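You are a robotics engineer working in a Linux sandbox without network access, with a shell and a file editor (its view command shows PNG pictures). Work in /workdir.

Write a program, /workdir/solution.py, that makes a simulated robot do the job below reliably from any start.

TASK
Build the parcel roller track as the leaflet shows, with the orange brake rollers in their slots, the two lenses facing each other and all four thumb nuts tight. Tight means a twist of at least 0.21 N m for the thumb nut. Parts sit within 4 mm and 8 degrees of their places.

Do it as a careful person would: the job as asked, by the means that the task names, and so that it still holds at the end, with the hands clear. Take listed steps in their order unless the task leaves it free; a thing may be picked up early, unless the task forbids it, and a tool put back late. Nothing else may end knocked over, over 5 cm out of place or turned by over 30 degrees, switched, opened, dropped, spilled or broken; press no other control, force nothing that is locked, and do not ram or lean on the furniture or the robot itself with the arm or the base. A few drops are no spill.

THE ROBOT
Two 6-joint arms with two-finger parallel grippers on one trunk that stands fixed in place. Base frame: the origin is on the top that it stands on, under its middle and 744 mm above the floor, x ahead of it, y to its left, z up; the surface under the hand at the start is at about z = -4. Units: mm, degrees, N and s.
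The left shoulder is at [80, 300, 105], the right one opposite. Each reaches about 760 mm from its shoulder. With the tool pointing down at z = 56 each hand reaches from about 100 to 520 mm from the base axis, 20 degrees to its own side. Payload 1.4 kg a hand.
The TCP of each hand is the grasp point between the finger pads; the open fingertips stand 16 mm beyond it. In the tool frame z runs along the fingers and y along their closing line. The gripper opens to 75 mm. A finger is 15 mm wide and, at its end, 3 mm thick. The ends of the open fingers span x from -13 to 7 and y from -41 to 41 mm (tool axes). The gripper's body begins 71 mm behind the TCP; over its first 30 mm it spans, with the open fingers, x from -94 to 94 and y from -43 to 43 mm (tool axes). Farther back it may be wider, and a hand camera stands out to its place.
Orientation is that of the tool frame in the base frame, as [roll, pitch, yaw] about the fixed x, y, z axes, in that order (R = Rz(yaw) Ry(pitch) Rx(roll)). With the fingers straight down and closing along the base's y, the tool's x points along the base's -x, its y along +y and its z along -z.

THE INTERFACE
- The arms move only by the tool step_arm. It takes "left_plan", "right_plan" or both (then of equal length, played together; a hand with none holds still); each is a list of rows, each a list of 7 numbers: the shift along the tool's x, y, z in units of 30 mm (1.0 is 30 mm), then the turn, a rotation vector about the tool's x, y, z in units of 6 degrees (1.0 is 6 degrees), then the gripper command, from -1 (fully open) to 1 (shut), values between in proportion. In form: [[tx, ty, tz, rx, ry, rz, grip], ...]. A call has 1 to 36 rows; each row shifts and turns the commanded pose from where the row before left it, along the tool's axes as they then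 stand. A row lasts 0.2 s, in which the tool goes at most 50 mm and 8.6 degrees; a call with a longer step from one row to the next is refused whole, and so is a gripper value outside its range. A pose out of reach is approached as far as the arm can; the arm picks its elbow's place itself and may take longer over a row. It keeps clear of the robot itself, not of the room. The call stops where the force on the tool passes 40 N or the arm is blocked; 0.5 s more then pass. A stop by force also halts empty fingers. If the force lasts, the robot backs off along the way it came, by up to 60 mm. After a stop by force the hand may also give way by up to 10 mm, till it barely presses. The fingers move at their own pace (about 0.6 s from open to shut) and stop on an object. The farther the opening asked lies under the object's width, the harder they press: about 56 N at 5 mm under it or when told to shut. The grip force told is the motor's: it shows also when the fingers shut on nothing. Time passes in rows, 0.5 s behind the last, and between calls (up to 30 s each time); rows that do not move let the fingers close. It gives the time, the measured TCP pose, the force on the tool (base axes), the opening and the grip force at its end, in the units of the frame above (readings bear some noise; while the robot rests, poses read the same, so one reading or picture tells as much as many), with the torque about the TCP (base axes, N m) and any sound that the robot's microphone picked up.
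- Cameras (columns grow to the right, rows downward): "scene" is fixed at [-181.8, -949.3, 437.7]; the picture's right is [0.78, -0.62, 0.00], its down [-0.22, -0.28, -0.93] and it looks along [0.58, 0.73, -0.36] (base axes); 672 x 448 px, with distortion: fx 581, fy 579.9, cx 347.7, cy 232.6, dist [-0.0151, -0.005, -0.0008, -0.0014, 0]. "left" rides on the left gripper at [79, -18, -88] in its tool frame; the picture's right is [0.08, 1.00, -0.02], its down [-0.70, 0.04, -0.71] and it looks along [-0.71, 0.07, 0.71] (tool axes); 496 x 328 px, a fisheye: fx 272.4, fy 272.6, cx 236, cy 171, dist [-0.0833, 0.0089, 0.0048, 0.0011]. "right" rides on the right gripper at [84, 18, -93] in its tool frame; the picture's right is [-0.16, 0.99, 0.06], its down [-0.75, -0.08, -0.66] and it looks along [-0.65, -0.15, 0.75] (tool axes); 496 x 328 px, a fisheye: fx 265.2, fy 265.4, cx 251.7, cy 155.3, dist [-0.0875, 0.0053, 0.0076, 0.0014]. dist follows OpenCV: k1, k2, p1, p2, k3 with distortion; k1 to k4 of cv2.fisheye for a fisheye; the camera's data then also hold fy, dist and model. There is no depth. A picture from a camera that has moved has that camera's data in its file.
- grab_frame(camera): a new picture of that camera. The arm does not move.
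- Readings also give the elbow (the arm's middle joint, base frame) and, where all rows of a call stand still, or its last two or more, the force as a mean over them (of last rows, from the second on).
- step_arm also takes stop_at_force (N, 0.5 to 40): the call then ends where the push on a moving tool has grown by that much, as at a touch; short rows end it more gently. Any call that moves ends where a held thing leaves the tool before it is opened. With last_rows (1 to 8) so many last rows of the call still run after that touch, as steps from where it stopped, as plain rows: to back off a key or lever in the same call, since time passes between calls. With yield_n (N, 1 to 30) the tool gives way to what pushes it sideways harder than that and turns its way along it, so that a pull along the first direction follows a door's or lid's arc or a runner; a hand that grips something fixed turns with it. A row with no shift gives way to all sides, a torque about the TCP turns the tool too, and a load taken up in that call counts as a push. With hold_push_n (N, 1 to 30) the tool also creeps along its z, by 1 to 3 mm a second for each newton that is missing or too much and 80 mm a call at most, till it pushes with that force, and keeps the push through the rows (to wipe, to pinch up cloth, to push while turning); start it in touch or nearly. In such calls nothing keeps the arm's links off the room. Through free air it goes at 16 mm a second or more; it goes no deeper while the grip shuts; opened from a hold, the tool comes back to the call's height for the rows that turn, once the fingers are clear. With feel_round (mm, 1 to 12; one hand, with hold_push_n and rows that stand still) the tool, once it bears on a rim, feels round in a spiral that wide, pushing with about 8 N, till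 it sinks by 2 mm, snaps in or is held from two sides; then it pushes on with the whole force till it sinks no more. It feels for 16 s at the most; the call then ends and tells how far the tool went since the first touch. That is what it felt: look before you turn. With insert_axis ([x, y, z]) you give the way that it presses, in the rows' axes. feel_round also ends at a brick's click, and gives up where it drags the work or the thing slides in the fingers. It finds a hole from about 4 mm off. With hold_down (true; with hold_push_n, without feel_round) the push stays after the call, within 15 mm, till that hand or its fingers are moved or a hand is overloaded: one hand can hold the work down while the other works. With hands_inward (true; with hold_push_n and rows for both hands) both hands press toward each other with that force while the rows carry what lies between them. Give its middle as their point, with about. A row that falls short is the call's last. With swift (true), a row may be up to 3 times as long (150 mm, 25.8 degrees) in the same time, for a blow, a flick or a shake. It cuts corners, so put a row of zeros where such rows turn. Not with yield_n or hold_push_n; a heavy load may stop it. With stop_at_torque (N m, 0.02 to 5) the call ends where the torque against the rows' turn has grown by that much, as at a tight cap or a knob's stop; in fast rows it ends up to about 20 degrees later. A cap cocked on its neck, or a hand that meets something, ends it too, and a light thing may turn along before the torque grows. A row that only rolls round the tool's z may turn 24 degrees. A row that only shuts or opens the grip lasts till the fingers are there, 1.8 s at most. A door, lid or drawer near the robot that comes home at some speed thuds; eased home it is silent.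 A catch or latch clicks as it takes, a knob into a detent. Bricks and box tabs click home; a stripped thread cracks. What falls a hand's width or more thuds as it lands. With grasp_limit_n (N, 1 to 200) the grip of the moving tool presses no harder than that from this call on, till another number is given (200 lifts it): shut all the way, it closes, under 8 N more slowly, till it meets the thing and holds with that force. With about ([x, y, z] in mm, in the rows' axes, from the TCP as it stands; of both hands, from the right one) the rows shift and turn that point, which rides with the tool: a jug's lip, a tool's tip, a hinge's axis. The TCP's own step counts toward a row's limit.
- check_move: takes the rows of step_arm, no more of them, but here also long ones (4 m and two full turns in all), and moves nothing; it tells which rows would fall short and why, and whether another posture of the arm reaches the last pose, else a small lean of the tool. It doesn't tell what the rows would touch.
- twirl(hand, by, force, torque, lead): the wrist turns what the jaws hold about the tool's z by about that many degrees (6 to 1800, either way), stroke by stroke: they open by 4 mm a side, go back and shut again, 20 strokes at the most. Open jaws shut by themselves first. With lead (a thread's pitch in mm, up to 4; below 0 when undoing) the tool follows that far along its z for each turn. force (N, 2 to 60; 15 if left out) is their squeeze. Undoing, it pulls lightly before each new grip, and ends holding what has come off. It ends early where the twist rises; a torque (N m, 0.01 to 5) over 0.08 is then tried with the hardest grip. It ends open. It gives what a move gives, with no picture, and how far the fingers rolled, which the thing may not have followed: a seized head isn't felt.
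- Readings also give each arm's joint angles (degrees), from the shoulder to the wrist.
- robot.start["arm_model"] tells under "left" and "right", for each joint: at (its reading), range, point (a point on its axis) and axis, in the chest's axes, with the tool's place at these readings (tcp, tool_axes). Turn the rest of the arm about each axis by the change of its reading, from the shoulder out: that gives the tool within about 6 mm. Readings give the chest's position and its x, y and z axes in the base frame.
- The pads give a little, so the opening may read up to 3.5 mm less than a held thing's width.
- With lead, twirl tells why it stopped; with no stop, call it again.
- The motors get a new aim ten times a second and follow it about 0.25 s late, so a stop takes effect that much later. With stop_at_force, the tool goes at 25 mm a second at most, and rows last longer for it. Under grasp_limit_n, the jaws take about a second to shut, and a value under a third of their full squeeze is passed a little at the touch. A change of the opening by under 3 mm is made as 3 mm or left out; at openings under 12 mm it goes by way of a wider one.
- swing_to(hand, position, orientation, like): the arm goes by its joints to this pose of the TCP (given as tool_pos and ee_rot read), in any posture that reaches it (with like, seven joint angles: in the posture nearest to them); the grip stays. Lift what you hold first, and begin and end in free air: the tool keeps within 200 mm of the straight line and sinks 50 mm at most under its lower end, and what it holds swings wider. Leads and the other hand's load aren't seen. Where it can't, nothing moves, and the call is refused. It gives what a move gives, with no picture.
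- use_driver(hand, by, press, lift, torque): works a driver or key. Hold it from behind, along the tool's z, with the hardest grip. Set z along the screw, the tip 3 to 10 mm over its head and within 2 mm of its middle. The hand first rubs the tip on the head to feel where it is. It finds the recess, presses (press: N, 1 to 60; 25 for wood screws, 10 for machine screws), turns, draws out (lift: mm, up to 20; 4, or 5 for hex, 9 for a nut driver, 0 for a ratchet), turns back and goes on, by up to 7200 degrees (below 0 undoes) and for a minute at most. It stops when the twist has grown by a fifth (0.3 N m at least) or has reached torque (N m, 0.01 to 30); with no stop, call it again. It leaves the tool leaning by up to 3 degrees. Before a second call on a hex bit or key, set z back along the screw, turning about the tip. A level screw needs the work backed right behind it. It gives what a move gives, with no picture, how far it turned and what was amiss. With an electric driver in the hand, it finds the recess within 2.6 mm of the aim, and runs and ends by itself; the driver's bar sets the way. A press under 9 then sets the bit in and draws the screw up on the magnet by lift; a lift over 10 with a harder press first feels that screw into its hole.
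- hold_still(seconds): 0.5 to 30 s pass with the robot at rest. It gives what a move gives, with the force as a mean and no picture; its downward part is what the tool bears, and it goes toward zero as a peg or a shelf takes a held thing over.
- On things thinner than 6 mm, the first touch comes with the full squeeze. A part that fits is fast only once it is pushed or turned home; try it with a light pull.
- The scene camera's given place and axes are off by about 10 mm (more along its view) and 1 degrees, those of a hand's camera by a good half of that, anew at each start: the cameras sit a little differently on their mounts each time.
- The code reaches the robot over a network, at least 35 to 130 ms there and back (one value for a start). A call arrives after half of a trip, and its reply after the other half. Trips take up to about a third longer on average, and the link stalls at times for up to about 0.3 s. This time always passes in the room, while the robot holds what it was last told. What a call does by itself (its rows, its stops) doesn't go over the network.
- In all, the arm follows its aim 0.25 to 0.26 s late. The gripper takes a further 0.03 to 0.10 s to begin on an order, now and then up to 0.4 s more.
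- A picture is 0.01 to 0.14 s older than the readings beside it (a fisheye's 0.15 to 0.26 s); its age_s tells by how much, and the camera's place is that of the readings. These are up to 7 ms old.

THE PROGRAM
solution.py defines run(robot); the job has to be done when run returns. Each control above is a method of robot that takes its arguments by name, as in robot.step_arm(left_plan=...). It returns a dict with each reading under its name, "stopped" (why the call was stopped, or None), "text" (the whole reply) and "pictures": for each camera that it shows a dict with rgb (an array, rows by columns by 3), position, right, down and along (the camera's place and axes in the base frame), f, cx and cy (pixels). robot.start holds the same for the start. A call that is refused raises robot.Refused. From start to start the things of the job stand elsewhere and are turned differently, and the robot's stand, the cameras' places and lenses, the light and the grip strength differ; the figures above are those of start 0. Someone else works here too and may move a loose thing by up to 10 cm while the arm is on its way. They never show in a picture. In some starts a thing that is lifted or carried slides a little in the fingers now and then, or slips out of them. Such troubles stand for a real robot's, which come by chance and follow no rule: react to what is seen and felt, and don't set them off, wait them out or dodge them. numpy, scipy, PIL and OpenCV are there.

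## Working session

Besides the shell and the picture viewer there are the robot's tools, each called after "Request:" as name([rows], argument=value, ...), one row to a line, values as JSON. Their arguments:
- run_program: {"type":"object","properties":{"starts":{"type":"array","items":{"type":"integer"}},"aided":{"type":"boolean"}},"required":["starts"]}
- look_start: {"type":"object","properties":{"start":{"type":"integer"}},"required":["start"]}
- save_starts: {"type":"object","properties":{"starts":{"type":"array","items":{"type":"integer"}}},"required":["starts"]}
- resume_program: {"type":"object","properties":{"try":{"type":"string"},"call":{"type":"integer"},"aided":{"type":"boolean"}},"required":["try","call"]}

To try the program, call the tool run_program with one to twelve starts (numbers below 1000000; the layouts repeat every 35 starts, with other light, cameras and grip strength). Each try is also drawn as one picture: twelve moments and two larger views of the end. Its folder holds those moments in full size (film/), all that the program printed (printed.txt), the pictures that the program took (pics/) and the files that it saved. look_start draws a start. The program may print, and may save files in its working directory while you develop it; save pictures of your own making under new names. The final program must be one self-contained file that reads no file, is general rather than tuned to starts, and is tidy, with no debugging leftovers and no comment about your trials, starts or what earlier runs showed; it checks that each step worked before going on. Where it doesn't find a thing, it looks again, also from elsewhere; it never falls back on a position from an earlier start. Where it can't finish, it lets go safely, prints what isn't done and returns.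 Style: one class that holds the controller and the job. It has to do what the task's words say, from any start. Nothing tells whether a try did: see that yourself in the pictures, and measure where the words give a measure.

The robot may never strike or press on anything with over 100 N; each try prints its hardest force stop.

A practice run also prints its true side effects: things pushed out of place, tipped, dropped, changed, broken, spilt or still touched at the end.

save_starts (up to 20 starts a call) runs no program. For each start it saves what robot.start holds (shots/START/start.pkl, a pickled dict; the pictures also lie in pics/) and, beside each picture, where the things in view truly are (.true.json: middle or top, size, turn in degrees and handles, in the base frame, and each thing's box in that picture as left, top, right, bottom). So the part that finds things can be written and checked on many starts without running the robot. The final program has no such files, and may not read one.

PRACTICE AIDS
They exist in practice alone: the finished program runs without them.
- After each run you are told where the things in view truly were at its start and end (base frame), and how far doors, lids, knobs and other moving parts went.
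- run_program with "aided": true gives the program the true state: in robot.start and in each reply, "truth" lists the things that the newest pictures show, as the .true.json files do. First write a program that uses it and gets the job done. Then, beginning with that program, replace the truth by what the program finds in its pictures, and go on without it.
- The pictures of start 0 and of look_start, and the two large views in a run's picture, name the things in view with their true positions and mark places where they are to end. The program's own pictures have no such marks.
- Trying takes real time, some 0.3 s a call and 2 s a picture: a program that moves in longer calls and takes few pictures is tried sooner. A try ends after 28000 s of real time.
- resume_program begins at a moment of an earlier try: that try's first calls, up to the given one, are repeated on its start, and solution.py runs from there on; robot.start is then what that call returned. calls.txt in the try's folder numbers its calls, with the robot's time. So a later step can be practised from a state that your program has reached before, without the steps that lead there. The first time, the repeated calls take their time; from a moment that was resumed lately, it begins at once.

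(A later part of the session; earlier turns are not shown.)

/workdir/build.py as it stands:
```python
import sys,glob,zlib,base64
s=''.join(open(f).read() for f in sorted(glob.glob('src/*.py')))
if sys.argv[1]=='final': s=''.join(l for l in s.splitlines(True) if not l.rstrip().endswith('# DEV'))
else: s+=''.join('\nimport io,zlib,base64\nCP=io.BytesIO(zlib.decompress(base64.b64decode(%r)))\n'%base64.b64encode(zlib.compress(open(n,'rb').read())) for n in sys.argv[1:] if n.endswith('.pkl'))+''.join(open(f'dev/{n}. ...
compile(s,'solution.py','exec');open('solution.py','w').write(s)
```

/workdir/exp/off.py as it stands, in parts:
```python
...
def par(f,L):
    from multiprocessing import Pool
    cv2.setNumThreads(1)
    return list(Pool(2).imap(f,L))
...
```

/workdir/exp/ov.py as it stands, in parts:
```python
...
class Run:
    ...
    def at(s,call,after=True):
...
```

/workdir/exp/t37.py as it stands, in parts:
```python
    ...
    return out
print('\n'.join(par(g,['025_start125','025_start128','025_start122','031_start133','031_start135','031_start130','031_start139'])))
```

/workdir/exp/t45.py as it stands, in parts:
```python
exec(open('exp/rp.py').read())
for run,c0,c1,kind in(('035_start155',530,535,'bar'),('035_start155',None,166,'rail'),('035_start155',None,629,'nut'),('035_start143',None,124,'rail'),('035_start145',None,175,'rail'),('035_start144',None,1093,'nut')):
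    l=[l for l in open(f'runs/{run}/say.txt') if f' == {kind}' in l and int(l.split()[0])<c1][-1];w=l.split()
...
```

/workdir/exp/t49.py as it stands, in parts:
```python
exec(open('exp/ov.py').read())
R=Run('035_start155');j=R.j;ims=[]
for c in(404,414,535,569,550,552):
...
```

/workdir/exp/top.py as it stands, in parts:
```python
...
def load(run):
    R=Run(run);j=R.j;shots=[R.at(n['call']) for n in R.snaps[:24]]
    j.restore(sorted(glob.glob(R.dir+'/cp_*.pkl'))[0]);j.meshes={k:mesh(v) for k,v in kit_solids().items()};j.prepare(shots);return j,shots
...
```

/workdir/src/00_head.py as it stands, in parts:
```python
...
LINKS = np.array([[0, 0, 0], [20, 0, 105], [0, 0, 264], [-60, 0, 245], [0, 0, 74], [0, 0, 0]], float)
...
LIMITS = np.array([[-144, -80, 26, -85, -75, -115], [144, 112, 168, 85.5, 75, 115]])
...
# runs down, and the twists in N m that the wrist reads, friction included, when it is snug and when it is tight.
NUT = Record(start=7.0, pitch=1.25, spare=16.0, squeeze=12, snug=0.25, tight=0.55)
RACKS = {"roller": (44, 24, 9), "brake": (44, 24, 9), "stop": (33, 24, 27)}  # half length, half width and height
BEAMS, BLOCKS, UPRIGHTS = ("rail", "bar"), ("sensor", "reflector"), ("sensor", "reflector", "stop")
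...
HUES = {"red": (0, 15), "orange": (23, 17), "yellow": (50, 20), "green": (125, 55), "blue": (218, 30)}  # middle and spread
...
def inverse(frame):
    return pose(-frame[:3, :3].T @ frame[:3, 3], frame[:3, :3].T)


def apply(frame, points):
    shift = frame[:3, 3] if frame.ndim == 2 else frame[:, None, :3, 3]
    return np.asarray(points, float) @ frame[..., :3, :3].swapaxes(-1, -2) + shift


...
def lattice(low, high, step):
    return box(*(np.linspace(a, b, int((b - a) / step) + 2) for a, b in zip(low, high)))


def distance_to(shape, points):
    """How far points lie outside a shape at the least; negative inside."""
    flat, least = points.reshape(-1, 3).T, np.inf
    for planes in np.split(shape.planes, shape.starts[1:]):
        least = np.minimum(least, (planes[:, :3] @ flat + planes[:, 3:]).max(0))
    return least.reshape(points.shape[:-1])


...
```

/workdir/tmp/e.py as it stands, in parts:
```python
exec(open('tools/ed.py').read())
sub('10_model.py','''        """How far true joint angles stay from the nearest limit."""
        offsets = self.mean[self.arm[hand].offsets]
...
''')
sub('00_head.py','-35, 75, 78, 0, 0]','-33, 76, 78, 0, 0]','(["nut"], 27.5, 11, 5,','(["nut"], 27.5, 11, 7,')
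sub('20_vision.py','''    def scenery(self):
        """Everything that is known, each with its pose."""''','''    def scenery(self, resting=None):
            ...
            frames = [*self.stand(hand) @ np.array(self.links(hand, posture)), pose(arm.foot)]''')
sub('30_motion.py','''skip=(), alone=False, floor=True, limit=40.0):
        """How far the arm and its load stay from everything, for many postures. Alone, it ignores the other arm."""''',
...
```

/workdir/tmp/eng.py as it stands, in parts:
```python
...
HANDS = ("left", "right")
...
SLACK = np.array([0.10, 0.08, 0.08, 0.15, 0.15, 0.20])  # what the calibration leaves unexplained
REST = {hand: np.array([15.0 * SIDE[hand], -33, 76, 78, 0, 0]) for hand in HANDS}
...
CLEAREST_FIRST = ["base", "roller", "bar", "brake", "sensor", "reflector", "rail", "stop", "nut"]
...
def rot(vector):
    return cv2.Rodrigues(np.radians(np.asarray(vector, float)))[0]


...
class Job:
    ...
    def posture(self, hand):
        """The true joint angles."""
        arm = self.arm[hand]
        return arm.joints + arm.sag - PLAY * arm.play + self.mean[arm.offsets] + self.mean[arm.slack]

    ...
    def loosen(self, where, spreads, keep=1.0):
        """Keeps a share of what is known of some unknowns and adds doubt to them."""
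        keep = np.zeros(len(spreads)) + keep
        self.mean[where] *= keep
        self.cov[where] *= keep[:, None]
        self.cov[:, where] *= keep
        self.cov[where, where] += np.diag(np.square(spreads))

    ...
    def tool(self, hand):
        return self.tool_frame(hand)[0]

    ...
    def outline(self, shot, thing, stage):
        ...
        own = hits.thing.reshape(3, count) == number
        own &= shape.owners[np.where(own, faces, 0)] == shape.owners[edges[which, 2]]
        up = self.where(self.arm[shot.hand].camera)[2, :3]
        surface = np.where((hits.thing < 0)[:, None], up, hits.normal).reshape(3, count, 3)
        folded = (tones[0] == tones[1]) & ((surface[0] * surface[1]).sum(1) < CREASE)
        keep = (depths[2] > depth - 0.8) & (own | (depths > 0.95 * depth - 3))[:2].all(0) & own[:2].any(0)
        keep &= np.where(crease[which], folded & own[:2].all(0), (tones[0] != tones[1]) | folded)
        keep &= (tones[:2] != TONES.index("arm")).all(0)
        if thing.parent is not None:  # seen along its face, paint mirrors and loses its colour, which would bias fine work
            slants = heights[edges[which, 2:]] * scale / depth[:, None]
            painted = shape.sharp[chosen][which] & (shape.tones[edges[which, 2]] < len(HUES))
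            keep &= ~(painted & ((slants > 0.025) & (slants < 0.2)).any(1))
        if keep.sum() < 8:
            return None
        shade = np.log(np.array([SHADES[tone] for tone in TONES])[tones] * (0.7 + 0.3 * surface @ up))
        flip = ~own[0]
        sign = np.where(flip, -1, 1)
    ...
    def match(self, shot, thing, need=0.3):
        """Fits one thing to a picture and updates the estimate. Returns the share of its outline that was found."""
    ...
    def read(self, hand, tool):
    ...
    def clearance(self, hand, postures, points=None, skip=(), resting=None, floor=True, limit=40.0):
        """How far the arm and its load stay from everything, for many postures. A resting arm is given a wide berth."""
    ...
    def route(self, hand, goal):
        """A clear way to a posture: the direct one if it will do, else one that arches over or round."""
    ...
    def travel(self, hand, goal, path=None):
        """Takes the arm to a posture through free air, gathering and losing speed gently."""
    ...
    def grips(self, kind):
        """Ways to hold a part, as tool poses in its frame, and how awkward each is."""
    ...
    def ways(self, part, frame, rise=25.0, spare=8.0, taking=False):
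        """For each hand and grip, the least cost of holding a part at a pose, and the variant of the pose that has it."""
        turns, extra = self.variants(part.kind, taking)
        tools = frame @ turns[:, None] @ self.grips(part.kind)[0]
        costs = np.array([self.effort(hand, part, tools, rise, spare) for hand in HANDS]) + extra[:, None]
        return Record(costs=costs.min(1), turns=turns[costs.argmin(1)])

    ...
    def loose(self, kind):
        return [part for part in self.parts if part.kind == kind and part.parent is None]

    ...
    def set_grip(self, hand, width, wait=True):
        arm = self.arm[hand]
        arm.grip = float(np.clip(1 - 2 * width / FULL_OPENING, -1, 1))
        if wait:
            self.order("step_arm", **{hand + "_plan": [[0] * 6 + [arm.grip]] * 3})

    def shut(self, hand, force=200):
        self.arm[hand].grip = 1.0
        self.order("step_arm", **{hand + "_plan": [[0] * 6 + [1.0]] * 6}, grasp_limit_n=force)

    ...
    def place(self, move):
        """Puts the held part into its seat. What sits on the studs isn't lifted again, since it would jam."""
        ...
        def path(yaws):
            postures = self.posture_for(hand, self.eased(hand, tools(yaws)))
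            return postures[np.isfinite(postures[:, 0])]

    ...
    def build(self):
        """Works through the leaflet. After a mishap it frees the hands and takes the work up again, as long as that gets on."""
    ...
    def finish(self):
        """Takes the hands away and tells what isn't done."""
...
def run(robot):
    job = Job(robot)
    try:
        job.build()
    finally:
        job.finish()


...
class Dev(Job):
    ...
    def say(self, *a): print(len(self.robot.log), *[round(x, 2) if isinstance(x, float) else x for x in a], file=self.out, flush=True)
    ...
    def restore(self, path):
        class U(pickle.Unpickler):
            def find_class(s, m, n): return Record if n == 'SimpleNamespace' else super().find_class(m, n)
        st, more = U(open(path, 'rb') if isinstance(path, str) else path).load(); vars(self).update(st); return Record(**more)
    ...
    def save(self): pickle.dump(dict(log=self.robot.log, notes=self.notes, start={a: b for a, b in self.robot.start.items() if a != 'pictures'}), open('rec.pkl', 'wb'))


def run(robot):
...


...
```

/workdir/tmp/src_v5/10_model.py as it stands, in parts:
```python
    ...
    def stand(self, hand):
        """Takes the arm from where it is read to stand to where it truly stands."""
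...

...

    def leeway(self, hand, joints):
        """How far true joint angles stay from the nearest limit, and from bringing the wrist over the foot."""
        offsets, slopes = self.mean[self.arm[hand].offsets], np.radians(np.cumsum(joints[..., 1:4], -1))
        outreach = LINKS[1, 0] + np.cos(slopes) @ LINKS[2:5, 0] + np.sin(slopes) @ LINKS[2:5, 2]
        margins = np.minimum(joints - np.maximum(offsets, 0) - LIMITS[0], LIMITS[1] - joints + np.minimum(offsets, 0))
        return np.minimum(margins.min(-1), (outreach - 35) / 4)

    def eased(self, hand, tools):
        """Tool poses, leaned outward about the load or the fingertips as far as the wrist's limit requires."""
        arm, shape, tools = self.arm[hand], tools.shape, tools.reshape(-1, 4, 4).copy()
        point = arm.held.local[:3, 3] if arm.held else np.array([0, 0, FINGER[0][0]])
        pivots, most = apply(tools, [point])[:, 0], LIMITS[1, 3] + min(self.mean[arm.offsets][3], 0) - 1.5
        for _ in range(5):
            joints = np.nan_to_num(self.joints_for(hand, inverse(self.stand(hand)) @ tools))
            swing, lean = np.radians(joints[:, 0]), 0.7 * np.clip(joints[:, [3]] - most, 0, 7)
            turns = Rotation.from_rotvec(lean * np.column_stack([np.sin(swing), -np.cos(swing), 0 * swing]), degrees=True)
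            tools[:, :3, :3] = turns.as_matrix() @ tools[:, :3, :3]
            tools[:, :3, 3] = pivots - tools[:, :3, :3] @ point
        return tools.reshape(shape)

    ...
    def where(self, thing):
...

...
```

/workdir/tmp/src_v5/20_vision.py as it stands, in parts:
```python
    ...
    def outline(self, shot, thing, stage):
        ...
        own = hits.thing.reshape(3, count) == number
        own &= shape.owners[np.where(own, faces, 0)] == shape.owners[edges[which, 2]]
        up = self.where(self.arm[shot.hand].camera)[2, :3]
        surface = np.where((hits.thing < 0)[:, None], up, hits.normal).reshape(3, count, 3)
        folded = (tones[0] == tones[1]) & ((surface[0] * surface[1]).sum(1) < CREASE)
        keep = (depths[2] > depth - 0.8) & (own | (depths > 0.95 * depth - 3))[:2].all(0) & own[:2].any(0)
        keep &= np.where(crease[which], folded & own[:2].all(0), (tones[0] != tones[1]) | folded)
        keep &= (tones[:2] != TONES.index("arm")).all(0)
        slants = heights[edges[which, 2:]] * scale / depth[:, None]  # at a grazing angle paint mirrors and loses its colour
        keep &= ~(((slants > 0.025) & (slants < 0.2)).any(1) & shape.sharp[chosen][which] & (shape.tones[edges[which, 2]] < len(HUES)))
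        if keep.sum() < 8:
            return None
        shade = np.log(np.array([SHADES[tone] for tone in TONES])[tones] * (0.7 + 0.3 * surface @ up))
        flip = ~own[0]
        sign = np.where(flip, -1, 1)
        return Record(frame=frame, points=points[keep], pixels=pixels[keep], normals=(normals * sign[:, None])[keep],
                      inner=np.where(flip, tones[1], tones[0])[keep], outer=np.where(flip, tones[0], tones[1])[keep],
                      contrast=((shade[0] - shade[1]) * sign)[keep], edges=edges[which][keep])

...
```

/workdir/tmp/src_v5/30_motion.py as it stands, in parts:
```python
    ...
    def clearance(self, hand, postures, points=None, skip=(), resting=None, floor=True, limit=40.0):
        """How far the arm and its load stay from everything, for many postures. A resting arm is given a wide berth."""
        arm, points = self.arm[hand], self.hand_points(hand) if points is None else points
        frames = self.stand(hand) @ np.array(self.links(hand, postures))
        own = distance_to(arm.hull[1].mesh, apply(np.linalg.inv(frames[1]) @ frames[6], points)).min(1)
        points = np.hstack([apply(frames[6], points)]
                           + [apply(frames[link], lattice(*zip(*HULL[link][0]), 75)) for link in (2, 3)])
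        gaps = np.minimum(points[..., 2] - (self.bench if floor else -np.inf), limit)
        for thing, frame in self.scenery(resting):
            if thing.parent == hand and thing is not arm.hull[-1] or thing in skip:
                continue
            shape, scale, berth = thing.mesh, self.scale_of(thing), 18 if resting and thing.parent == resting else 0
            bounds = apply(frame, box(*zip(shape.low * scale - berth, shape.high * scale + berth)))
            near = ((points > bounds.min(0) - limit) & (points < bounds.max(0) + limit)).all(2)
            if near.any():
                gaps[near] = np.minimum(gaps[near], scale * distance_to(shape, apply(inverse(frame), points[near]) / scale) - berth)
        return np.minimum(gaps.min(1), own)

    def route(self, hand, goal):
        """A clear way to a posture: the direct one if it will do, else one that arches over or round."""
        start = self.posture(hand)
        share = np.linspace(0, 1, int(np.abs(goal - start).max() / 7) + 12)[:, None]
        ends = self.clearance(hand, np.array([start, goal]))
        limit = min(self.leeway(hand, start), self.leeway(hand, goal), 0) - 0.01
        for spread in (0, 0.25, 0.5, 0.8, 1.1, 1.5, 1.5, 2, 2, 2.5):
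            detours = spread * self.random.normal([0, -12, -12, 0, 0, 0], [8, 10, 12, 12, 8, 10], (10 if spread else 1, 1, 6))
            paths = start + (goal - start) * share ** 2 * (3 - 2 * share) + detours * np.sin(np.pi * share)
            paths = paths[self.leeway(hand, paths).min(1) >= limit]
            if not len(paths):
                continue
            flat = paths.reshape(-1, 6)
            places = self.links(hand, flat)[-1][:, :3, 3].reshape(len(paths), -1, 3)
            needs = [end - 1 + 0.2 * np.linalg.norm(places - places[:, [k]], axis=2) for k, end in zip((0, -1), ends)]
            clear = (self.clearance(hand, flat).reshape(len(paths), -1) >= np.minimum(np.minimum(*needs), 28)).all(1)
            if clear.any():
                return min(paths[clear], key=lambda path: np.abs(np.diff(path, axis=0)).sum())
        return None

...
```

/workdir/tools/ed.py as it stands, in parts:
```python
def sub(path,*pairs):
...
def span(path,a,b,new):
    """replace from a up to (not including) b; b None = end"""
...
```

View /workdir/tmp/a.png

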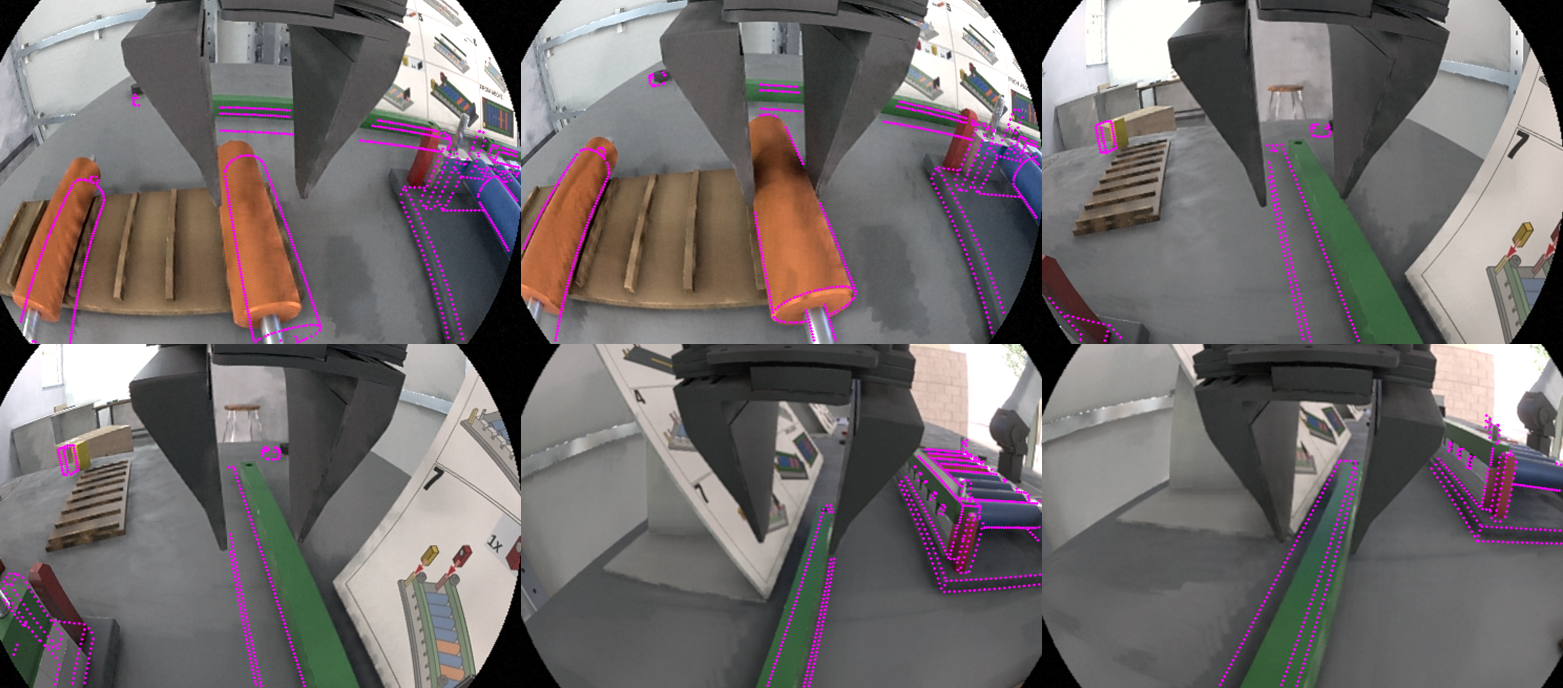

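```bash
cd /workdir; cat > exp/t50.py <<'EOF'
exec(open('exp/ov.py').read())
def g(run):
    R=Run(run);j=R.j;st=pickle.load(open(sorted(glob.glob(R.dir+'/cp_*'))[-1],'rb'))[0];out=[];last=None
    for n in R.snaps:
        h=n['hand'];a=j.arm[h];q=n['stance'][h=='right'][0];s=st['mean'][a.stand][:3]
        if 'shares' not in n or q[2]>47 or abs(s[0])<9 or n['call']<120 or (n['points'][0]<60 or n['shares'][0] is None) and n['call'] not in(535,569): continue
        if last is not None and np.abs(q-last)[:3].max()<3: continue
        last=q;sh=R.at(n['call'],after=False)
        for x in j.arm.values(): x.held=None
        m=j.mean.copy();best=None
        for sl in(a.stand,a.offsets,a.camera.delta): m[sl]=st['mean'][sl]
        m[a.slack]=0
        for f in(0,.5,1):
            j.mean=m.copy();j.mean[a.stand][:3]-=f*s;j.cov=np.eye(len(m))*1e-4;j.loosen(a.stand,[4,4,3,0,0,0]);j.loosen(a.slack,SLACK);tot=0
            for t in sorted(j.parts,key=lambda t:CLEAREST_FIRST.index(t.kind)):
                if t.parent not in HANDS: sc=j.match(sh,t);tot+=(sc or 0)*getattr(t,'points',0)
            if best is None or tot>best[0]: best=(tot,j.tool(h)[:3,3])
        j.mean=m;d=best[1]-j.tool(h)[:3,3];Z=rot([0,0,-q[0]])
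        out.append([int(run[-3:]),n['call'],q[1],q[2],*(Z@s),*(Z@d),best[0]])
    return out
A=np.array(sum(par(g,['035_start155','035_start145','035_start154','035_start156','035_start142','035_start150','035_start141','031_start130','031_start139']),[]));np.save('tmp/t50.npy',A)
np.set_printoptions(precision=0,threshold=9999)
for r in A[np.argsort(A[:,3])][:60]: print(' '.join(f'{x:.0f}' for x in r[:4]),'| s',' '.join(f'{x:.0f}' for x in r[4:7]),'| d',' '.join(f'{x:.1f}' for x in r[7:10]))
EOF
OMP_NUM_THREADS=1 python3 exp/t50.py
```

```text
155 550 59 24 | s 9 7 -1 | d -3.7 -3.7 -1.1
155 569 59 26 | s 22 -9 -3 | d -17.6 13.0 -5.2
155 404 60 27 | s 17 -17 -3 | d -16.8 10.7 -4.2
155 535 59 29 | s 22 -10 -3 | d -20.2 11.7 -2.9
155 585 58 31 | s 10 6 -1 | d -4.4 -3.8 -0.7
155 192 46 37 | s 2 12 -1 | d 0.6 -1.3 -1.2
155 592 56 39 | s 10 6 -1 | d -1.4 -0.3 -0.3
130 433 50 39 | s 9 14 -2 | d 2.9 -3.8 -0.6
155 397 47 39 | s 5 11 -1 | d 1.0 2.8 0.6
155 382 48 40 | s 5 11 -1 | d 0.7 0.6 -0.2
155 552 57 41 | s 9 7 -1 | d 1.4 14.4 3.0
145 548 51 43 | s 19 -8 -3 | d -3.1 4.7 -0.2
139 767 41 43 | s 5 13 -2 | d -2.5 4.4 -1.3
154 533 50 43 | s -8 -4 0 | d 4.0 -3.8 0.1
130 435 50 43 | s 9 14 -2 | d 3.4 -3.5 -0.8
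155 402 49 43 | s 17 -17 -3 | d -5.8 8.8 0.5
130 179 46 44 | s 12 11 -2 | d 3.1 1.4 -0.2
155 384 48 44 | s 5 11 -1 | d 0.3 0.5 -2.2
130 466 45 45 | s 9 14 -2 | d 2.9 2.3 0.6
155 194 44 45 | s 2 12 -1 | d 1.2 0.7 -1.5
139 444 50 46 | s 12 1 0 | d -0.9 2.0 0.1
155 545 36 46 | s 21 -12 -3 | d -3.1 3.6 -2.7
142 436 47 46 | s 6 12 -2 | d 0.6 -2.2 1.1
130 521 53 46 | s 16 4 -2 | d -1.7 -6.2 -0.1
130 177 41 47 | s 12 12 -2 | d 1.6 -5.3 -3.3
155 587 56 47 | s 10 6 -1 | d 0.6 2.0 1.3
```

```bash
cd /workdir; python3 - <<'EOF'
exec(open('tools/ed.py').read())
span('20_vision.py','        if thing.parent is not None:  # seen','        if keep.sum() < 8:','''        slants = heights[edges[which, 2:]] * scale / depth[:, None]  # at a grazing angle paint mirrors and loses its colour
        painted = shape.sharp[chosen][which] & (shape.tones[edges[which, 2]] < len(HUES))
        keep &= ~(painted & ((slants > 0.025) & (slants < 0.2)).any(1))
''')
span('10_model.py','    def leeway(','    def eased(','''    def leeway(self, hand, joints):
        """How far true joint angles stay from the nearest limit, from bringing the wrist over the foot and from full stretch.

        A stand that seems shifted outward doesn't add to the arm's reach.
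        """
        offsets, shift = self.mean[self.arm[hand].offsets], complex(*self.mean[self.arm[hand].stand][:2])
        margins = np.minimum(joints - np.maximum(offsets, 0) - LIMITS[0], LIMITS[1] - joints + np.minimum(offsets, 0))
        spans = np.exp(-1j * np.radians(np.cumsum(joints[..., 1:4], -1))) * (LINKS[2:5] @ (1, 0, 1j))  # outward + 1j * upward
        outreach = LINKS[1, 0] + spans.real.sum(-1)
        reserve = np.abs(spans[..., :2]).sum(-1) - np.abs(spans[..., :2].sum(-1))
        reserve -= 1.1 * np.maximum((shift * np.exp(-1j * np.radians(joints[..., 0]))).real, 0)
        return np.min([margins.min(-1), (outreach - 35) / 4, 1.3 * reserve], 0)

''')
sub('30_motion.py','''                gaps[near] = np.minimum(gaps[near], scale * distance_to(shape, apply(inverse(frame), points[near]) / scale) - berth)
''','''                gaps[near] = np.minimum(gaps[near], scale * distance_to(shape, apply(inverse(frame), points[near]) / scale) - berth)
                if thing.kind in UPRIGHTS:  # slim enough to slip between the hand's points
                    top = scale * lattice((*shape.low[:2], shape.high[2] - 10), shape.high, 12)
                    own = np.minimum(own, distance_to(arm.hull[6].mesh, apply(np.linalg.inv(frames[6]) @ frame, top)).min(1))
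''')
sub('00_head.py','squeeze=12, snug=0.25, tight=0.55','squeeze=24, snug=0.25, tight=0.5')
EOF
cat > exp/t51.py <<'EOF'
exec(open('exp/ov.py').read())
def g(run):
    R=Run(run);j=R.j;o=run[-3:]
    for sx in(0,25,-25):
        for a in j.arm.values(): j.mean[a.stand.start]=sx
        o+=f' |{sx}:'
        for k in('rail','bar','roller','brake','sensor','reflector','stop'):
            for p in j.loose(k):
                if min(np.linalg.norm(j.where(p)[:2,3]-a.foot[:2]) for a in j.arm.values())<470: continue
                keep=j.parts;j.parts=[x for x in keep if x is p or x is j.base];c=(j.ways(p,j.where(p),taking=True).costs+j.grips(k)[1]).min(1);j.parts=keep
                if c.min()>7: o+=f' {k[:3]}{j.where(p)[:2,3].round().astype(int).tolist()}={c.min():.0f}'
    return o
print('\n'.join(l for l in par(g,[os.path.basename(d) for d in sorted(glob.glob('runs/035*')+glob.glob('runs/031*'))]) if '=' in l))
EOF
time OMP_NUM_THREADS=1 python3 exp/t51.py
```

```text
134 |0: |25: |-25: bar[596, -227]=19
150 |0: |25: |-25: bar[577, -138]=12
real	0m11.942s
user	0m21.481s
sys	0m0.512s
```

```bash
cd /workdir; cat > exp/t52.py <<'EOF'
exec(open('exp/ov.py').read())
import time
for run,cp in(('035_start159','0535'),('035_start156','1029'),('031_start131','0911')):
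    R=Run(run);j=R.j;j.restore(glob.glob(f'{R.dir}/cp_{cp}*')[0])
    print(run,[l.strip()[:60] for l in open(R.dir+'/say.txt') if l.startswith(str(int(cp))+' ==')][:5:4])
    for h in HANDS: print('  ',h,j.posture(h).round(),j.tool(h)[:3,3].round(),'clear',j.clearance(h,j.posture(h)[None]),'leeway',j.leeway(h,j.posture(h)).round(1))
    s=j.posture('left');P=np.linspace(s,REST['left'],12);print('  ',j.clearance('left',P).round(),j.leeway('left',P).round())
    t=time.time();print('  ',[int(j.route('left',REST['left']) is not None) for _ in range(10)],time.time()-t)
EOF
OMP_NUM_THREADS=1 python3 exp/t52.py; grep -n "rest(\|travel(\|route(" src/*.py | cut -c1-170
```

```text
035_start159 ['535 == nut right 2.28 [ 0.21  0.   -0.98] [-1.87  0.   19.67', '535 == nut left 2.43 [ 0.1   0.   -0.99] [-0.94  0.   19.82]']
   left [-113.  -46.  131.   79.  -43.  -90.] [ 75. 149. 152.] clear [40.] leeway 4.6
   right [ 71.  20.  82.  79.  -0. -23.] [182.  -4. 126.] clear [40.] leeway 6.3
   [40. 40. 33. 14. 15. 14. 31. 40. 40. 40. 40. 40.] [5. 5. 5. 5. 5. 5. 5. 5. 6. 6. 6. 6.]
   [0, 0, 0, 0, 0, 0, 1, 0, 0, 0] 2.2535765171051025
src/30_motion.py:147:    def route(self, hand, goal):
src/30_motion.py:167:    def travel(self, hand, goal, path=None):
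src/30_motion.py:169:        path = self.route(hand, goal) if path is None else path
src/40_survey.py:239:            self.rest(hand)
src/40_survey.py:243:                self.travel(hand, posture)
src/40_survey.py:246:            self.rest(hand)
src/40_survey.py:253:            if posture is not None and (path := self.route(hand, posture)) is not None:
src/40_survey.py:254:                self.travel(hand, posture, path)
src/40_survey.py:269:            self.rest(hand)
src/40_survey.py:326:            self.rest(self.nearer(place)[1])
src/60_handle.py:16:        self.rest(OTHER[hand])
src/60_handle.py:17:        self.travel(hand, posture)
src/60_handle.py:19:    def rest(self, hand):
src/60_handle.py:21:            self.travel(hand, REST[hand])
src/70_job.py:70:        for action in (self.free_hands, lambda: self.rest("left"), lambda: self.rest("right")):Traceback (most recent call last):
  File "/workdir/exp/t52.py", line 4, in <module>
    R=Run(run);j=R.j;j.restore(glob.glob(f'{R.dir}/cp_{cp}*')[0])
                               ~~~~~~~~~~~~~~~~~~~~~~~~~~~~~~^^^
IndexError: list index out of range
```

```bash
cd /workdir; python3 - <<'EOF'
exec(open('tools/ed.py').read())
sub('30_motion.py','def route(self, hand, goal):','def route(self, hand, goal, berth=28):','np.minimum(np.minimum(*needs), 28)','np.minimum(np.minimum(*needs), berth)',
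'''        path = self.route(hand, goal) if path is None else path
''','''        for berth in (28, 25, 22, 19, 16, 13):
            path = self.route(hand, goal, berth) if path is None else path
''')
EOF
sed -i "s/j.route('left',REST\['left'\]) is not None) for _ in range(10)/j.route('left',REST['left'],b) is not None) for b in (28,25,22,19,16,13)*3/; s/,('035_start156','1029')//" exp/t52.py; OMP_NUM_THREADS=1 python3 exp/t52.py; cat src/40_survey.py
```

```text
035_start159 ['535 == nut right 2.28 [ 0.21  0.   -0.98] [-1.87  0.   19.67', '535 == nut left 2.43 [ 0.1   0.   -0.99] [-0.94  0.   19.82]']
   left [-113.  -46.  131.   79.  -43.  -90.] [ 75. 149. 152.] clear [40.] leeway 4.6
   right [ 71.  20.  82.  79.  -0. -23.] [182.  -4. 126.] clear [40.] leeway 6.3
   [40. 40. 33. 14. 15. 14. 31. 40. 40. 40. 40. 40.] [5. 5. 5. 5. 5. 5. 5. 5. 6. 6. 6. 6.]
   [0, 1, 1, 1, 1, 1, 0, 1, 1, 1, 1, 1, 0, 1, 1, 1, 1, 1] 2.734462022781372
031_start131 ['911 == strokes right [ 0.  0. -1.] [-140. -370.]']
   left [ -73.    4.  145.  -51.  -45. -115.] [256. -87. 173.] clear [40.] leeway 0.3
   right [ 30.  20.  77.  80.  -7. -70.] [ 379. -145.  139.] clear [40.] leeway 4.5
   [40.  2. -3. 28. 30. 40. 40. 40. 40. 40. 40. 40.] [ 0. 11. 21. 32. 42. 49. 53. 50. 39. 27. 15.  4.]
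   [1, 1, 1, 1, 1, 1, 0, 0, 1, 1, 1, 1, 1, 1, 1, 1, 1, 1] 5.128639221191406

    # ---- Finding things

    @contextmanager
    def recalled(self, shot):
        """Thinks the arms back to where they stood for a picture."""
        now = self.stance()
        self.take_stance(shot.stance)
        yield
        self.take_stance(now)

    def stance(self):
        return [(arm.joints, arm.sag, arm.play, arm.fingers.mesh) for arm in self.arm.values()]

    def take_stance(self, stance):
        for arm, state in zip(self.arm.values(), stance):
            arm.joints, arm.sag, arm.play, arm.fingers.mesh = state
            self.loosen(arm.slack, SLACK, keep=0.0)

    def prepare(self, shots):
        """Notes where the pictures were taken from and which of their pixels the robot and the leaflets leave free."""
        for shot in shots:
            with self.recalled(shot):
                shot.camera = self.where(self.arm[shot.hand].camera)
                blinds = [(thing, frame) for thing, frame in self.stage(shot) if thing.kind == "arm"]
            pixels = np.moveaxis(np.indices(shot.shape)[::-1, 2::4, 2::4], 0, -1)
            hidden = self.cast(blinds, self.rays(shot.lens, pixels).reshape(-1, 3)).thing.reshape(pixels.shape[:2]) >= 0
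            hidden = cv2.dilate(hidden.astype(np.float32), np.ones((3, 3)))
            shot.layers["free"] = shot.layers["valid"] * (cv2.resize(hidden, shot.shape[::-1]) < 0.5)

    def gather(self, shots, layer, *grids):
        """A layer of the pictures at a grid of points over the bench: the least of several grids, near views counting most."""
        total, weights = 0.0, 0.02
        for shot in shots:
            seen = [cv2.transform(grid, (inverse(shot.camera) @ pose([0, 0, self.bench]))[:3]) for grid in grids]
            pixels = [self.project(shot.lens, points) for points in seen]
            free, value = (np.min([self.sample(shot, name, at) for at in pixels], 0) for name in ("free", layer))
            weight = free * (400 ** 2 / np.maximum(np.square(seen[0]).sum(-1), 250 ** 2)) ** 3
            total, weights = total + weight * value, weights + weight
        return (total / weights).astype(np.float32)

    @staticmethod
    def grid(area, level=0.0):
        xs, ys = (np.arange(low, high + CELL / 2, CELL) for low, high in area)
        return np.dstack(np.broadcast_arrays(xs[:, None], ys, level))

    def candidates(self, shots, kind, area, count):
        """The places where a part's cross section best fits the bench as seen from above, each as (fit, pose)."""
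        sign, shape = SIGNS[kind], self.meshes[kind]
        seen = self.gather(shots, sign.layer, *(self.grid(area, level * self.size) for level in sign.levels))
        reach = CELL * int((sign.reach * self.size + 16) / CELL)
        window = self.grid([(-reach, reach)] * 2) / self.size + (0, 0, sign.levels[-1] - sign.lift)
        section = cv2.GaussianBlur((distance_to(shape, window) < 0).astype(np.float32), (0, 0), 0.7)
        best, yaws = np.zeros((2, *seen.shape))
        for yaw in np.arange(0, sign.period, 360 / sign.reach):
            inside = cv2.warpAffine(section, cv2.getRotationMatrix2D([reach / CELL] * 2, yaw, 1), section.shape)
            near = cv2.dilate(inside, cv2.getStructuringElement(cv2.MORPH_ELLIPSE, (9, 9)))
            near /= near.sum()
            inside -= (inside * near).sum()
            spread = cv2.filter2D(seen ** 2, -1, near) - cv2.filter2D(seen, -1, near) ** 2
            fit = cv2.filter2D(seen, -1, inside * near) / np.sqrt((spread + sign.faint ** 2) * (inside ** 2 * near).sum())
            best, yaws = np.maximum(best, fit), np.where(fit > best, yaw, yaws)
        places, found = self.grid(area, sign.lift * self.size), []
        if kind == "stop" and not self.steps:  # at first it stands in a wooden rack
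            best *= np.minimum(0.35 + 3 * cv2.blur(self.gather(shots, ("orange", "tint"), places), (17, 17)), 1)
        if self.base:
            best *= np.interp(np.linalg.norm(places - self.where(self.base)[:3, 3], axis=2) - KIT.spread, (0, 160), (1, 0))
        for part in self.parts:
            if part.parent is None:
                best[self.covers(part.mesh, self.where(part), self.size, places, 4)] = 0
        for _ in range(count):
            cell = np.unravel_index(best.argmax(), best.shape)
            found.append((best[cell], pose(places[cell], rot([0, 0, yaws[cell]]))))
            best[self.covers(shape, found[-1][1], self.size * np.array([1.8, 1]), places, 16)] = 0
        return found

    @staticmethod
    def covers(shape, frame, scale, points, margin):
        """Which points lie over or under a shape's bounding box."""
        local = apply(inverse(frame), points)[..., :2]
        return ((local > shape.low[:2] * scale - margin) & (local < shape.high[:2] * scale + margin)).all(-1)

    def review(self, shots, thing, most=4):
        """Fits a thing to the stored pictures that show it best. Returns the mean share of its outline that was found."""
        points = apply(self.where(thing), self.scale_of(thing) * lattice(thing.mesh.low, thing.mesh.high, 60))

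        def worth(shot):
            seen = apply(inverse(shot.camera), points)
            return (self.sample(shot, "free", self.project(shot.lens, seen)[None]) / np.linalg.norm(seen, axis=1)).sum()

        shares = []
        for shot in sorted(shots, key=worth, reverse=True)[:most]:
            with self.recalled(shot):
                shares.append(self.match(shot, thing))
        shares = [share for share in shares if share is not None]
        return sum(shares) / (len(shares) + 0.2)

    def find_base(self, shots):
        """Finds the base plate by its arrow, then the kit's size and both arms' calibration from its outline."""
        self.prepare(shots)
        for shot in shots:
            shot.fit, shot.arrow = self.candidates([shot], "base", MIDDLE, 1)[0]
        best = [max((shot for shot in shots if shot.hand == hand), key=lambda shot: shot.fit) for hand in HANDS]
        if min(shot.fit for shot in best) < 0.55:
            raise Trouble("the base plate isn't seen")
        self.base = self.new_thing("base", None, best[0].arrow, [50, 50, 0, 0, 0, 10])
        self.parts.append(self.base)
        for shot in shots:
            if shot in best or shot.fit > 0.8:
                with self.recalled(shot):
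                    for end in ([-70, 0, KIT.plate], [70, 0, KIT.plate]):
                        self.sight(shot, self.base, end, apply(inverse(shot.camera) @ pose([0, 0, self.bench]) @ shot.arrow, end))
        start, trials = (self.mean, self.cov), []
        for size in (0.93, 0.965, 1.0, 1.035, 1.07):
            self.mean, self.cov = start
            self.observe(np.eye(1, len(self.mean)), [size - self.size], [0.012])
            share = sum(self.review([shot for shot in shots if shot.hand == hand], self.base) for hand in HANDS)
            trials.append((share, self.mean, self.cov))
        self.say("sizes", np.array([(trial[0], trial[1][0]) for trial in trials]).ravel())  # DEV
        _, self.mean, self.cov = max(trials, key=lambda trial: trial[0])

    def sight(self, shot, thing, point, ray):
        """Notes that a point of a thing lies on a ray of the camera."""
        seen = apply(inverse(self.where(self.arm[shot.hand].camera)) @ self.where(thing), point)
        across = np.linalg.svd([ray])[2][1:]
        self.observe(across @ adjoint(pose(-seen))[:3] @ self.seen_slopes(shot, thing)[:6], -across @ seen, [4, 4])

    def new_part(self, kind, local):
        return self.new_thing(kind, None, local, self.lying(kind))

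    def lying(self, kind, spread=5.0):
        """The doubt in the pose of a part that lies on the bench or in its rack."""
        turn = min(np.degrees(spread / self.meshes[kind].high[0]), SIGNS[kind].period / 8)
        return [spread, spread, 0.1 * spread * (SIGNS[kind].lift > 0), 0, 0, turn]

    def find(self, shots, kind, area, count, least=0.07):
        """Adds the parts of a kind that the pictures show in an area, up to a given number, and returns them.

        Once the work has begun, a part may have left its rack for the bare bench.
        """
        self.prepare(shots)
        known, found = (self.mean, self.cov, self.parts), []
        drops = {0, (SIGNS[kind].lift + self.meshes[kind].low[2]) * self.size * bool(self.steps)}

        def trial(fit, local):
            self.parts = self.parts + [self.new_part(kind, local)]
            share = self.review(shots, self.parts[-1])
            self.mean, self.cov, self.parts = known
            self.pairs = getattr(self, "pairs", []) + [(fit, share, local[:2, 3])]  # DEV
            return Record(score=fit * share ** 2, local=local)

        trials = [max((trial(fit, pose([0, 0, -drop]) @ local) for drop in drops), key=attrgetter("score"))
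                  for fit, local in self.candidates(shots, kind, area, count + 10) if fit > 0.25]
        self.trials = trials  # DEV
        self.say("find", kind, np.sort([best.score for best in trials])[::-1][:count + 1])  # DEV
        for best in sorted(trials, key=attrgetter("score"), reverse=True)[:count]:
            if best.score > least:
                found.append(self.new_part(kind, best.local))
                self.parts.append(found[-1])
                self.review(shots, found[-1], most=7)
        return found

    def find_leaflet(self, shots, near):
        """Finds a leaning sheet by its light rim, near a pose. Returns its pose scaled by its width, or None."""
        run, ones = np.linspace(0.04, 0.96, 12), np.ones(12)
        rim = np.column_stack([np.zeros(48), np.r_[run, run, ones, 0 * ones] - 0.5, np.r_[0 * ones, ones, run, run] * LEAFLET.height])
        outward = np.repeat([[0, 0, -1], [0, 0, 1], [0, 1, 0], [0, -1, 0]], 12, 0)

        def sheet(x, y, yaw, width):
            return pose([x, y, 2], width * rot([0, 0, yaw]) @ rot([0, LEAFLET.lean, 0]))

        guess, spread = [*near[:2, 3], yaw_of(near), 415], np.array([40, 55, 4, 15])
        for gap in np.geomspace(0.04, 0.005, 10):
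            trials = guess + spread * self.random.normal(size=(500, 4))
            sheets = np.array([sheet(*trial) for trial in trials])
            inner, outer = (self.gather(shots, "bright", apply(sheets, rim + side * gap * outward)) for side in (-1, 1))
            contrasts = np.clip(inner - outer, -0.3, 0.5).mean(1)
            best = trials[np.argsort(-contrasts)[:30]]
            guess, spread = best.mean(0), 1.2 * best.std(0)
        self.say("leaflet", guess, contrasts.max())  # DEV
        if contrasts.max() < 0.08:
            return None
        corners = apply(sheet(*guess), box([0], (-0.5, 0.5), (0, LEAFLET.height)))
        self.furnish(np.vstack([corners, corners * (1, 1, 0)]))
        return sheet(*guess)

    def furnish(self, corners, tone="arm"):
        self.furniture.append(Record(kind=tone, parent=None, mesh=mesh([(tone, corners)])))

    def find_leaflets(self, shots):
        """Maps the robot's mast, the leaflet beyond the base plate and any that stands next to it. Returns the first."""
        self.furniture = []
        self.furnish(np.vstack([can(60, (0, 120), sides=8), box((-250, -30), (-30, 30), [500])]))
        self.prepare(shots)
        sheet = self.find_leaflet(shots, self.where(self.base) @ pose([0, 260, 0], rot([0, 0, 90])))
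        if sheet is None:
            raise Trouble("the leaflet isn't seen")
        self.find_leaflet(shots, pose(-800 * unit(sheet[:3, 1])) @ sheet)
        return sheet

    def find_racks(self, shots, sheet):
        """Maps the racks under the kit's parts. Wood beyond the kit is the end of a rack of other work, with tall parts in it."""
        self.prepare(shots)
        places, along = self.grid(BENCH, 15.0), pose(self.where(self.base)[:3, 3] * (1, 1, 0), rot([0, 0, yaw_of(sheet)]))
        wood = cv2.blur(self.gather(shots, "orange", places), (3, 3)) > 0.09
        wood &= np.linalg.norm(places - along[:3, 3], axis=2) > KIT.spread
        for part in self.parts:
            frame = self.where(part)
            if part.kind not in (*BEAMS, "nut"):
                wood[self.covers(part.mesh, frame, self.size, places, 35)] = False
            if part.kind in RACKS:
                (x, y, z), frame[2, 3] = RACKS[part.kind], 0
                self.furnish(apply(frame, self.size * box((-x, x), (-y, y), (0, z))), "wood")
        count, labels = cv2.connectedComponents(wood.astype(np.uint8))
        for label in range(1, count):
            patch = apply(inverse(along), places[labels == label])
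            if len(patch) * CELL ** 2 > 300:
                end = box(*zip(patch.min(0) - (22, 0, 15), patch.max(0) + (22, 0, 120)))
                self.furnish(apply(along, np.vstack([end, end + (0, np.sign(end[0, 1]) * 250, 0)])), "wood")

    def read_leaflet(self, shots, sheet):
        """The slots that the leaflet's view from above gives to the brake rollers, counted along the arrow."""
        xs = np.arange(-200, 201, 2.0)
        strip = apply(sheet, LEAFLET.plan + LEAFLET.scale * np.dstack(np.broadcast_arrays(0, -xs, np.arange(-40, 41, 10)[:, None])))
        blue, orange = (self.gather(shots, layer, strip).mean(0) for layer in ("blue", "orange"))
        blue, orange = blue / max(blue.max(), 0.1), orange / max(orange.max(), 0.1)
        slots = (np.arange(8) - 3.5) * KIT.pitch + np.arange(-30, 31, 2)[:, None]
        slots = slots[np.interp(slots[..., None] + np.arange(-12, 13, 4), xs, blue + orange).sum((1, 2)).argmax()]
        brakes = np.flatnonzero(np.interp(slots, xs, orange - blue) > 0)
        self.say("slots", slots[0], np.interp(slots, xs, orange - blue))  # DEV
        if len(brakes) != SIGNS["brake"].count:
            raise Trouble("the leaflet can't be read")
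        return brakes

    def sweep(self):
        """Pictures of the whole bench from high above."""
        shots = []
        for hand in HANDS:
            self.rest(hand)
        for hand, side in SIDE.items():
            self.set_grip(hand, 2, wait=False)
            for posture in SWEEP * (side, 1, 1, 1, side, side):
                self.travel(hand, posture)
                shots.append(shot := self.snap(hand))
                shot.layers = {name: layer.astype(np.float16) for name, layer in shot.layers.items()}
            self.rest(hand)
        return shots

    def view(self, hands, target, distance, elevation, bearings=(), focus=None):
        """Looks at a point with the first of some hands that can. Returns the picture, or None."""
        for hand in hands:
            posture = self.viewpoint(hand, target, distance, elevation, bearings)
            if posture is not None and (path := self.route(hand, posture)) is not None:
                self.travel(hand, posture, path)
                return self.look(hand, focus)
        return None

    @staticmethod
    def nearer(point):
        return HANDS if point[1] > 0 else HANDS[::-1]

    def calibrate(self):
        """Looks at the base plate from near by, with the wrists bent many ways."""
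        self.cov *= 4
        for hand, side in SIDE.items():
            for x, distance, elevation, azimuth in CLOSE_VIEWS:
                self.view([hand], apply(self.where(self.base), [x * side, 0, 20]), distance, elevation, [azimuth * side])
                self.say("calibrate", hand, self.base.share, self.mean[:2] * (100, 1), np.sqrt(np.diag(self.cov)[:2]) * (100, 1))  # DEV
            self.rest(hand)

    def survey(self):
        """Finds the parts and what stands round them, and reads the leaflet."""
        shots = self.sweep()
        self.find_base(shots)
        brake_slots = self.read_leaflet(shots, sheet := self.find_leaflets(shots))
        for kind, sign in SIGNS.items():
            if kind != "base":
                self.find(shots, kind, BENCH, sign.count)
        self.find_racks(shots, sheet)
        self.calibrate()
        self.find_racks(shots, self.find_leaflets(shots))
        self.extent = np.array([self.where(part)[:2, 3] for part in self.parts] + [arm.foot[:2] for arm in self.arm.values()])
        self.steps = self.seats(brake_slots)

    def follow_base(self, hand):
        """Judges by the hand's last picture whether the base plate has been moved, and if so, finds it again from above."""

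        def share():
            seen = [part for part in self.parts if self.base in (part, part.parent) and part.share is not None]
            return (sum(part.share * part.points for part in seen) + 20) / (sum(part.points for part in seen) + 40)

        self.note("assembly", share=share())  # DEV
        if share() > 0.3:
            return
        self.say("BASE LOST", share())  # DEV
        before = self.where(self.base)
        for bearing in (0, -60, 60, 0):
            if shot := self.view([OTHER[hand]], before[:3, 3], 380, 60, [bearing]):
                self.rematch(shot, self.base, (0, 4, 10) + (20, 35, 50) * 5)
                self.look(shot.hand)
                self.say("refound", share(), self.moved(self.base, before))  # DEV
                if share() > 0.45:
                    break
        if share() < 0.45 or self.moved(self.base, before) > 4:
            raise Trouble("the base plate has been moved")

    def moved(self, part, before):
        """How far either end of a part lies from where it did at an earlier pose."""
        return np.linalg.norm(apply(self.where(part) - before, self.ends(part)), axis=1).max()

    def lose(self, part, why="isn't where it should be"):
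        """Forgets where a part was thought to be."""
        self.last_seen[part.kind] = self.where(part)[:3, 3]
        self.parts.remove(part)
        if part.parent in HANDS:
            self.arm[part.parent].held = None
        for seat in sum(self.steps, []):
            if seat.part is part:
                seat.part, seat.done = None, False
        raise Trouble(f"the {part.kind} {why}")

    def search_for(self, kind, count):
        """Looks for missing parts: round the place where one was last seen, else all over the bench."""
        if kind in self.last_seen:
            x, y, _ = place = self.last_seen.pop(kind) * (1, 1, 0)
            self.rest(self.nearer(place)[1])
            shots = [self.view(self.nearer(place), place, 330, 70, [azimuth]) for azimuth in (-70, 0, 70)]
            area = [(middle - 330, middle + 330) for middle in (x, y)]
            if any(shots) and self.find([shot for shot in shots if shot], kind, area, count, least=0.2):
                return
        self.find(self.sweep(), kind, BENCH, count)

    def face_lens(self, block):
        """Looks round the sensor or the reflector till its lens's side is known, and turns its model that way."""
        for distance in (170, 170, 170, 230, 230, 230, 200, 200):
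            second, best = np.argsort(block.sides)[-2:]
            if min(block.sides[best], 3) - block.sides[second] > 1.5 and block.sides[best] > -0.4:
                local = block.local @ nudge(self.mean[block.delta]) @ pose(turn=rot([0, 0, 90 * best]))
                self.attach(block, block.parent, local, self.lying(block.kind, 1.0))
                block.sides = np.roll(block.sides, -best)
                return
            frame, side = self.where(block), np.argmax(block.sides + self.random.normal(0, 0.3, 4))
            middle = apply(frame, [0, 0, KIT.lens_z])
            self.view(self.nearer(middle), middle, distance, 40, [yaw_of(frame) + 90 * side + 180], block)
            self.say("lens", side, block.share, block.sides)  # DEV
```

```bash
cd /workdir; cat > dev/drop.py <<'EOF'
WHEN = [0.05, None, 0.4, None, 0.65, None, 0.25, None, 0.9, None]
def main(j):
    j.restore(CP); travel = Job.travel; place = Job.place; todo = list(WHEN); now = [None]
    def place2(self, move):
        if not todo: raise SystemError
        now[0] = todo.pop(0); place(self, move)
    def travel2(self, hand, goal, path=None):
        if self.arm[hand].held and now[0]:
            path = self.route(hand, goal); k = max(int(now[0] * len(path)), 2); now[0] = None
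            travel(self, hand, path[k], path[:k + 1]); print(len(self.robot.log), 'DROP', self.arm[hand].held.kind, self.where(self.arm[hand].held)[:3, 3])
            self.set_grip(hand, self.arm[hand].width + 8); self.shut(hand); path = None
        travel(self, hand, goal, path)
    Job.place, Job.travel = place2, travel2
    try: j.build()
    except SystemError: pass
    j.finish()
EOF
ls runs/035_start142/cp_*roller* | head -3; python3 build.py drop $(ls runs/035_start142/cp_*roller* | head -1)
```

```text
runs/035_start142/cp_0213_roller.pkl
runs/035_start142/cp_0242_roller.pkl
runs/035_start142/cp_0269_roller.pkl
```

Request:
resume_program(try="035_start142", call=213, aided=true)

```text
start 142: the program ran to its end; ended at 2966 s after 1549 calls; force stops 0; side effects: none; picture: runs/036_start142/film.png
truly, at the start (base frame, mm): track base middle [237.0, -38.0, 39.0], turned -100.0 degrees; slotted rail middle [491.0, 86.0, 15.0], turned -114.0 degrees; guide bar middle [558.0, 110.0, 8.0], turned -107.0 degrees; slotted rail middle [369.0, -305.0, 15.0], turned -102.0 degrees; guide bar middle [448.0, -308.0, 8.0], turned -94.0 degrees; roller middle [408.0, 396.0, 18.0], turned -99.0 degrees; roller middle [218.0, -472.0, 18.0], turned -102.0 degrees; roller middle [389.0, 278.0, 18.0], turned -99.0 degrees; roller middle [254.0, -296.0, 18.0], turned -102.0 degrees; brake roller middle [379.0, 219.0, 18.0], turned -99.0 degrees; roller middle [230.0, -413.0, 18.0], turned -102.0 degrees; brake roller middle [399.0, 337.0, 18.0], turned -99.0 degrees; roller middle [242.0, -355.0, 18.0], turned -102.0 degrees; end stop middle [99.0, -486.0, 42.0], turned 54.0 degrees; light sensor middle [486.0, 433.0, 23.0], turned 4.0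 degrees; reflector middle [631.0, 180.0, 23.0], turned -23.0 degrees
truly, at the end (base frame, mm): track base middle [237.0, -38.0, 39.0], turned -100.0 degrees; slotted rail middle [166.0, -25.0, 29.0], turned 80.0 degrees; guide bar middle [558.0, 110.0, 8.0], turned -107.0 degrees; slotted rail middle [306.0, -50.0, 29.0], turned -100.0 degrees; guide bar middle [448.0, -308.0, 8.0], turned -94.0 degrees; roller middle [262.0, 90.0, 37.0], turned -100.0 degrees; roller middle [212.0, -166.0, 37.0], turned -100.0 degrees; roller middle [261.0, 52.0, 50.0], turned 72.0 degrees; roller middle [226.0, -93.0, 37.0], turned -100.0 degrees; brake roller middle [379.0, 219.0, 18.0], turned -99.0 degrees; roller middle [246.0, 16.0, 37.0], turned -100.0 degrees; brake roller middle [399.0, 337.0, 18.0], turned -99.0 degrees; roller middle [238.0, -141.0, 45.0], turned 39.0 degrees; end stop middle [99.0, -486.0, 42.0], turned 54.0 degrees; light sensor middle [486.0, 433.0, 23.0], turned 4.0 degrees; reflector middle [631.0, 180.0, 23.0], turned -23.0 degrees
15 DROP roller [ 235.4  -473.1    80.38]
Mishap: the roller isn't where it should be
155 DROP roller [ 329.11 -252.34  150.31]
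Mishap: the roller isn't where it should be
295 DROP roller [ 280.44 -151.29  171.19]
Mishap: the roller isn't where it should be
511 DROP roller [409.52 194.14 120.99]
Mishap: the roller isn't where it should be
653 DROP roller [264.58  46.53 109.42]
Mishap: the roller isn't where it should be
Mishap: no roller is seen
Mishap: no roller is seen
Mishap: no roller is seen
Mishap: no roller is seen
Mishap: no roller is seen
Mishap: no roller is seen
Mishap: no roller is seen
Mishap: no roller is seen
Mishap: no roller is seen
Mishap: no roller is seen
Mishap: no roller is seen
Not done: roller, roller, brake, brake, bar, bar, nut, nut, nut, nut, reflector, sensor, stop
```

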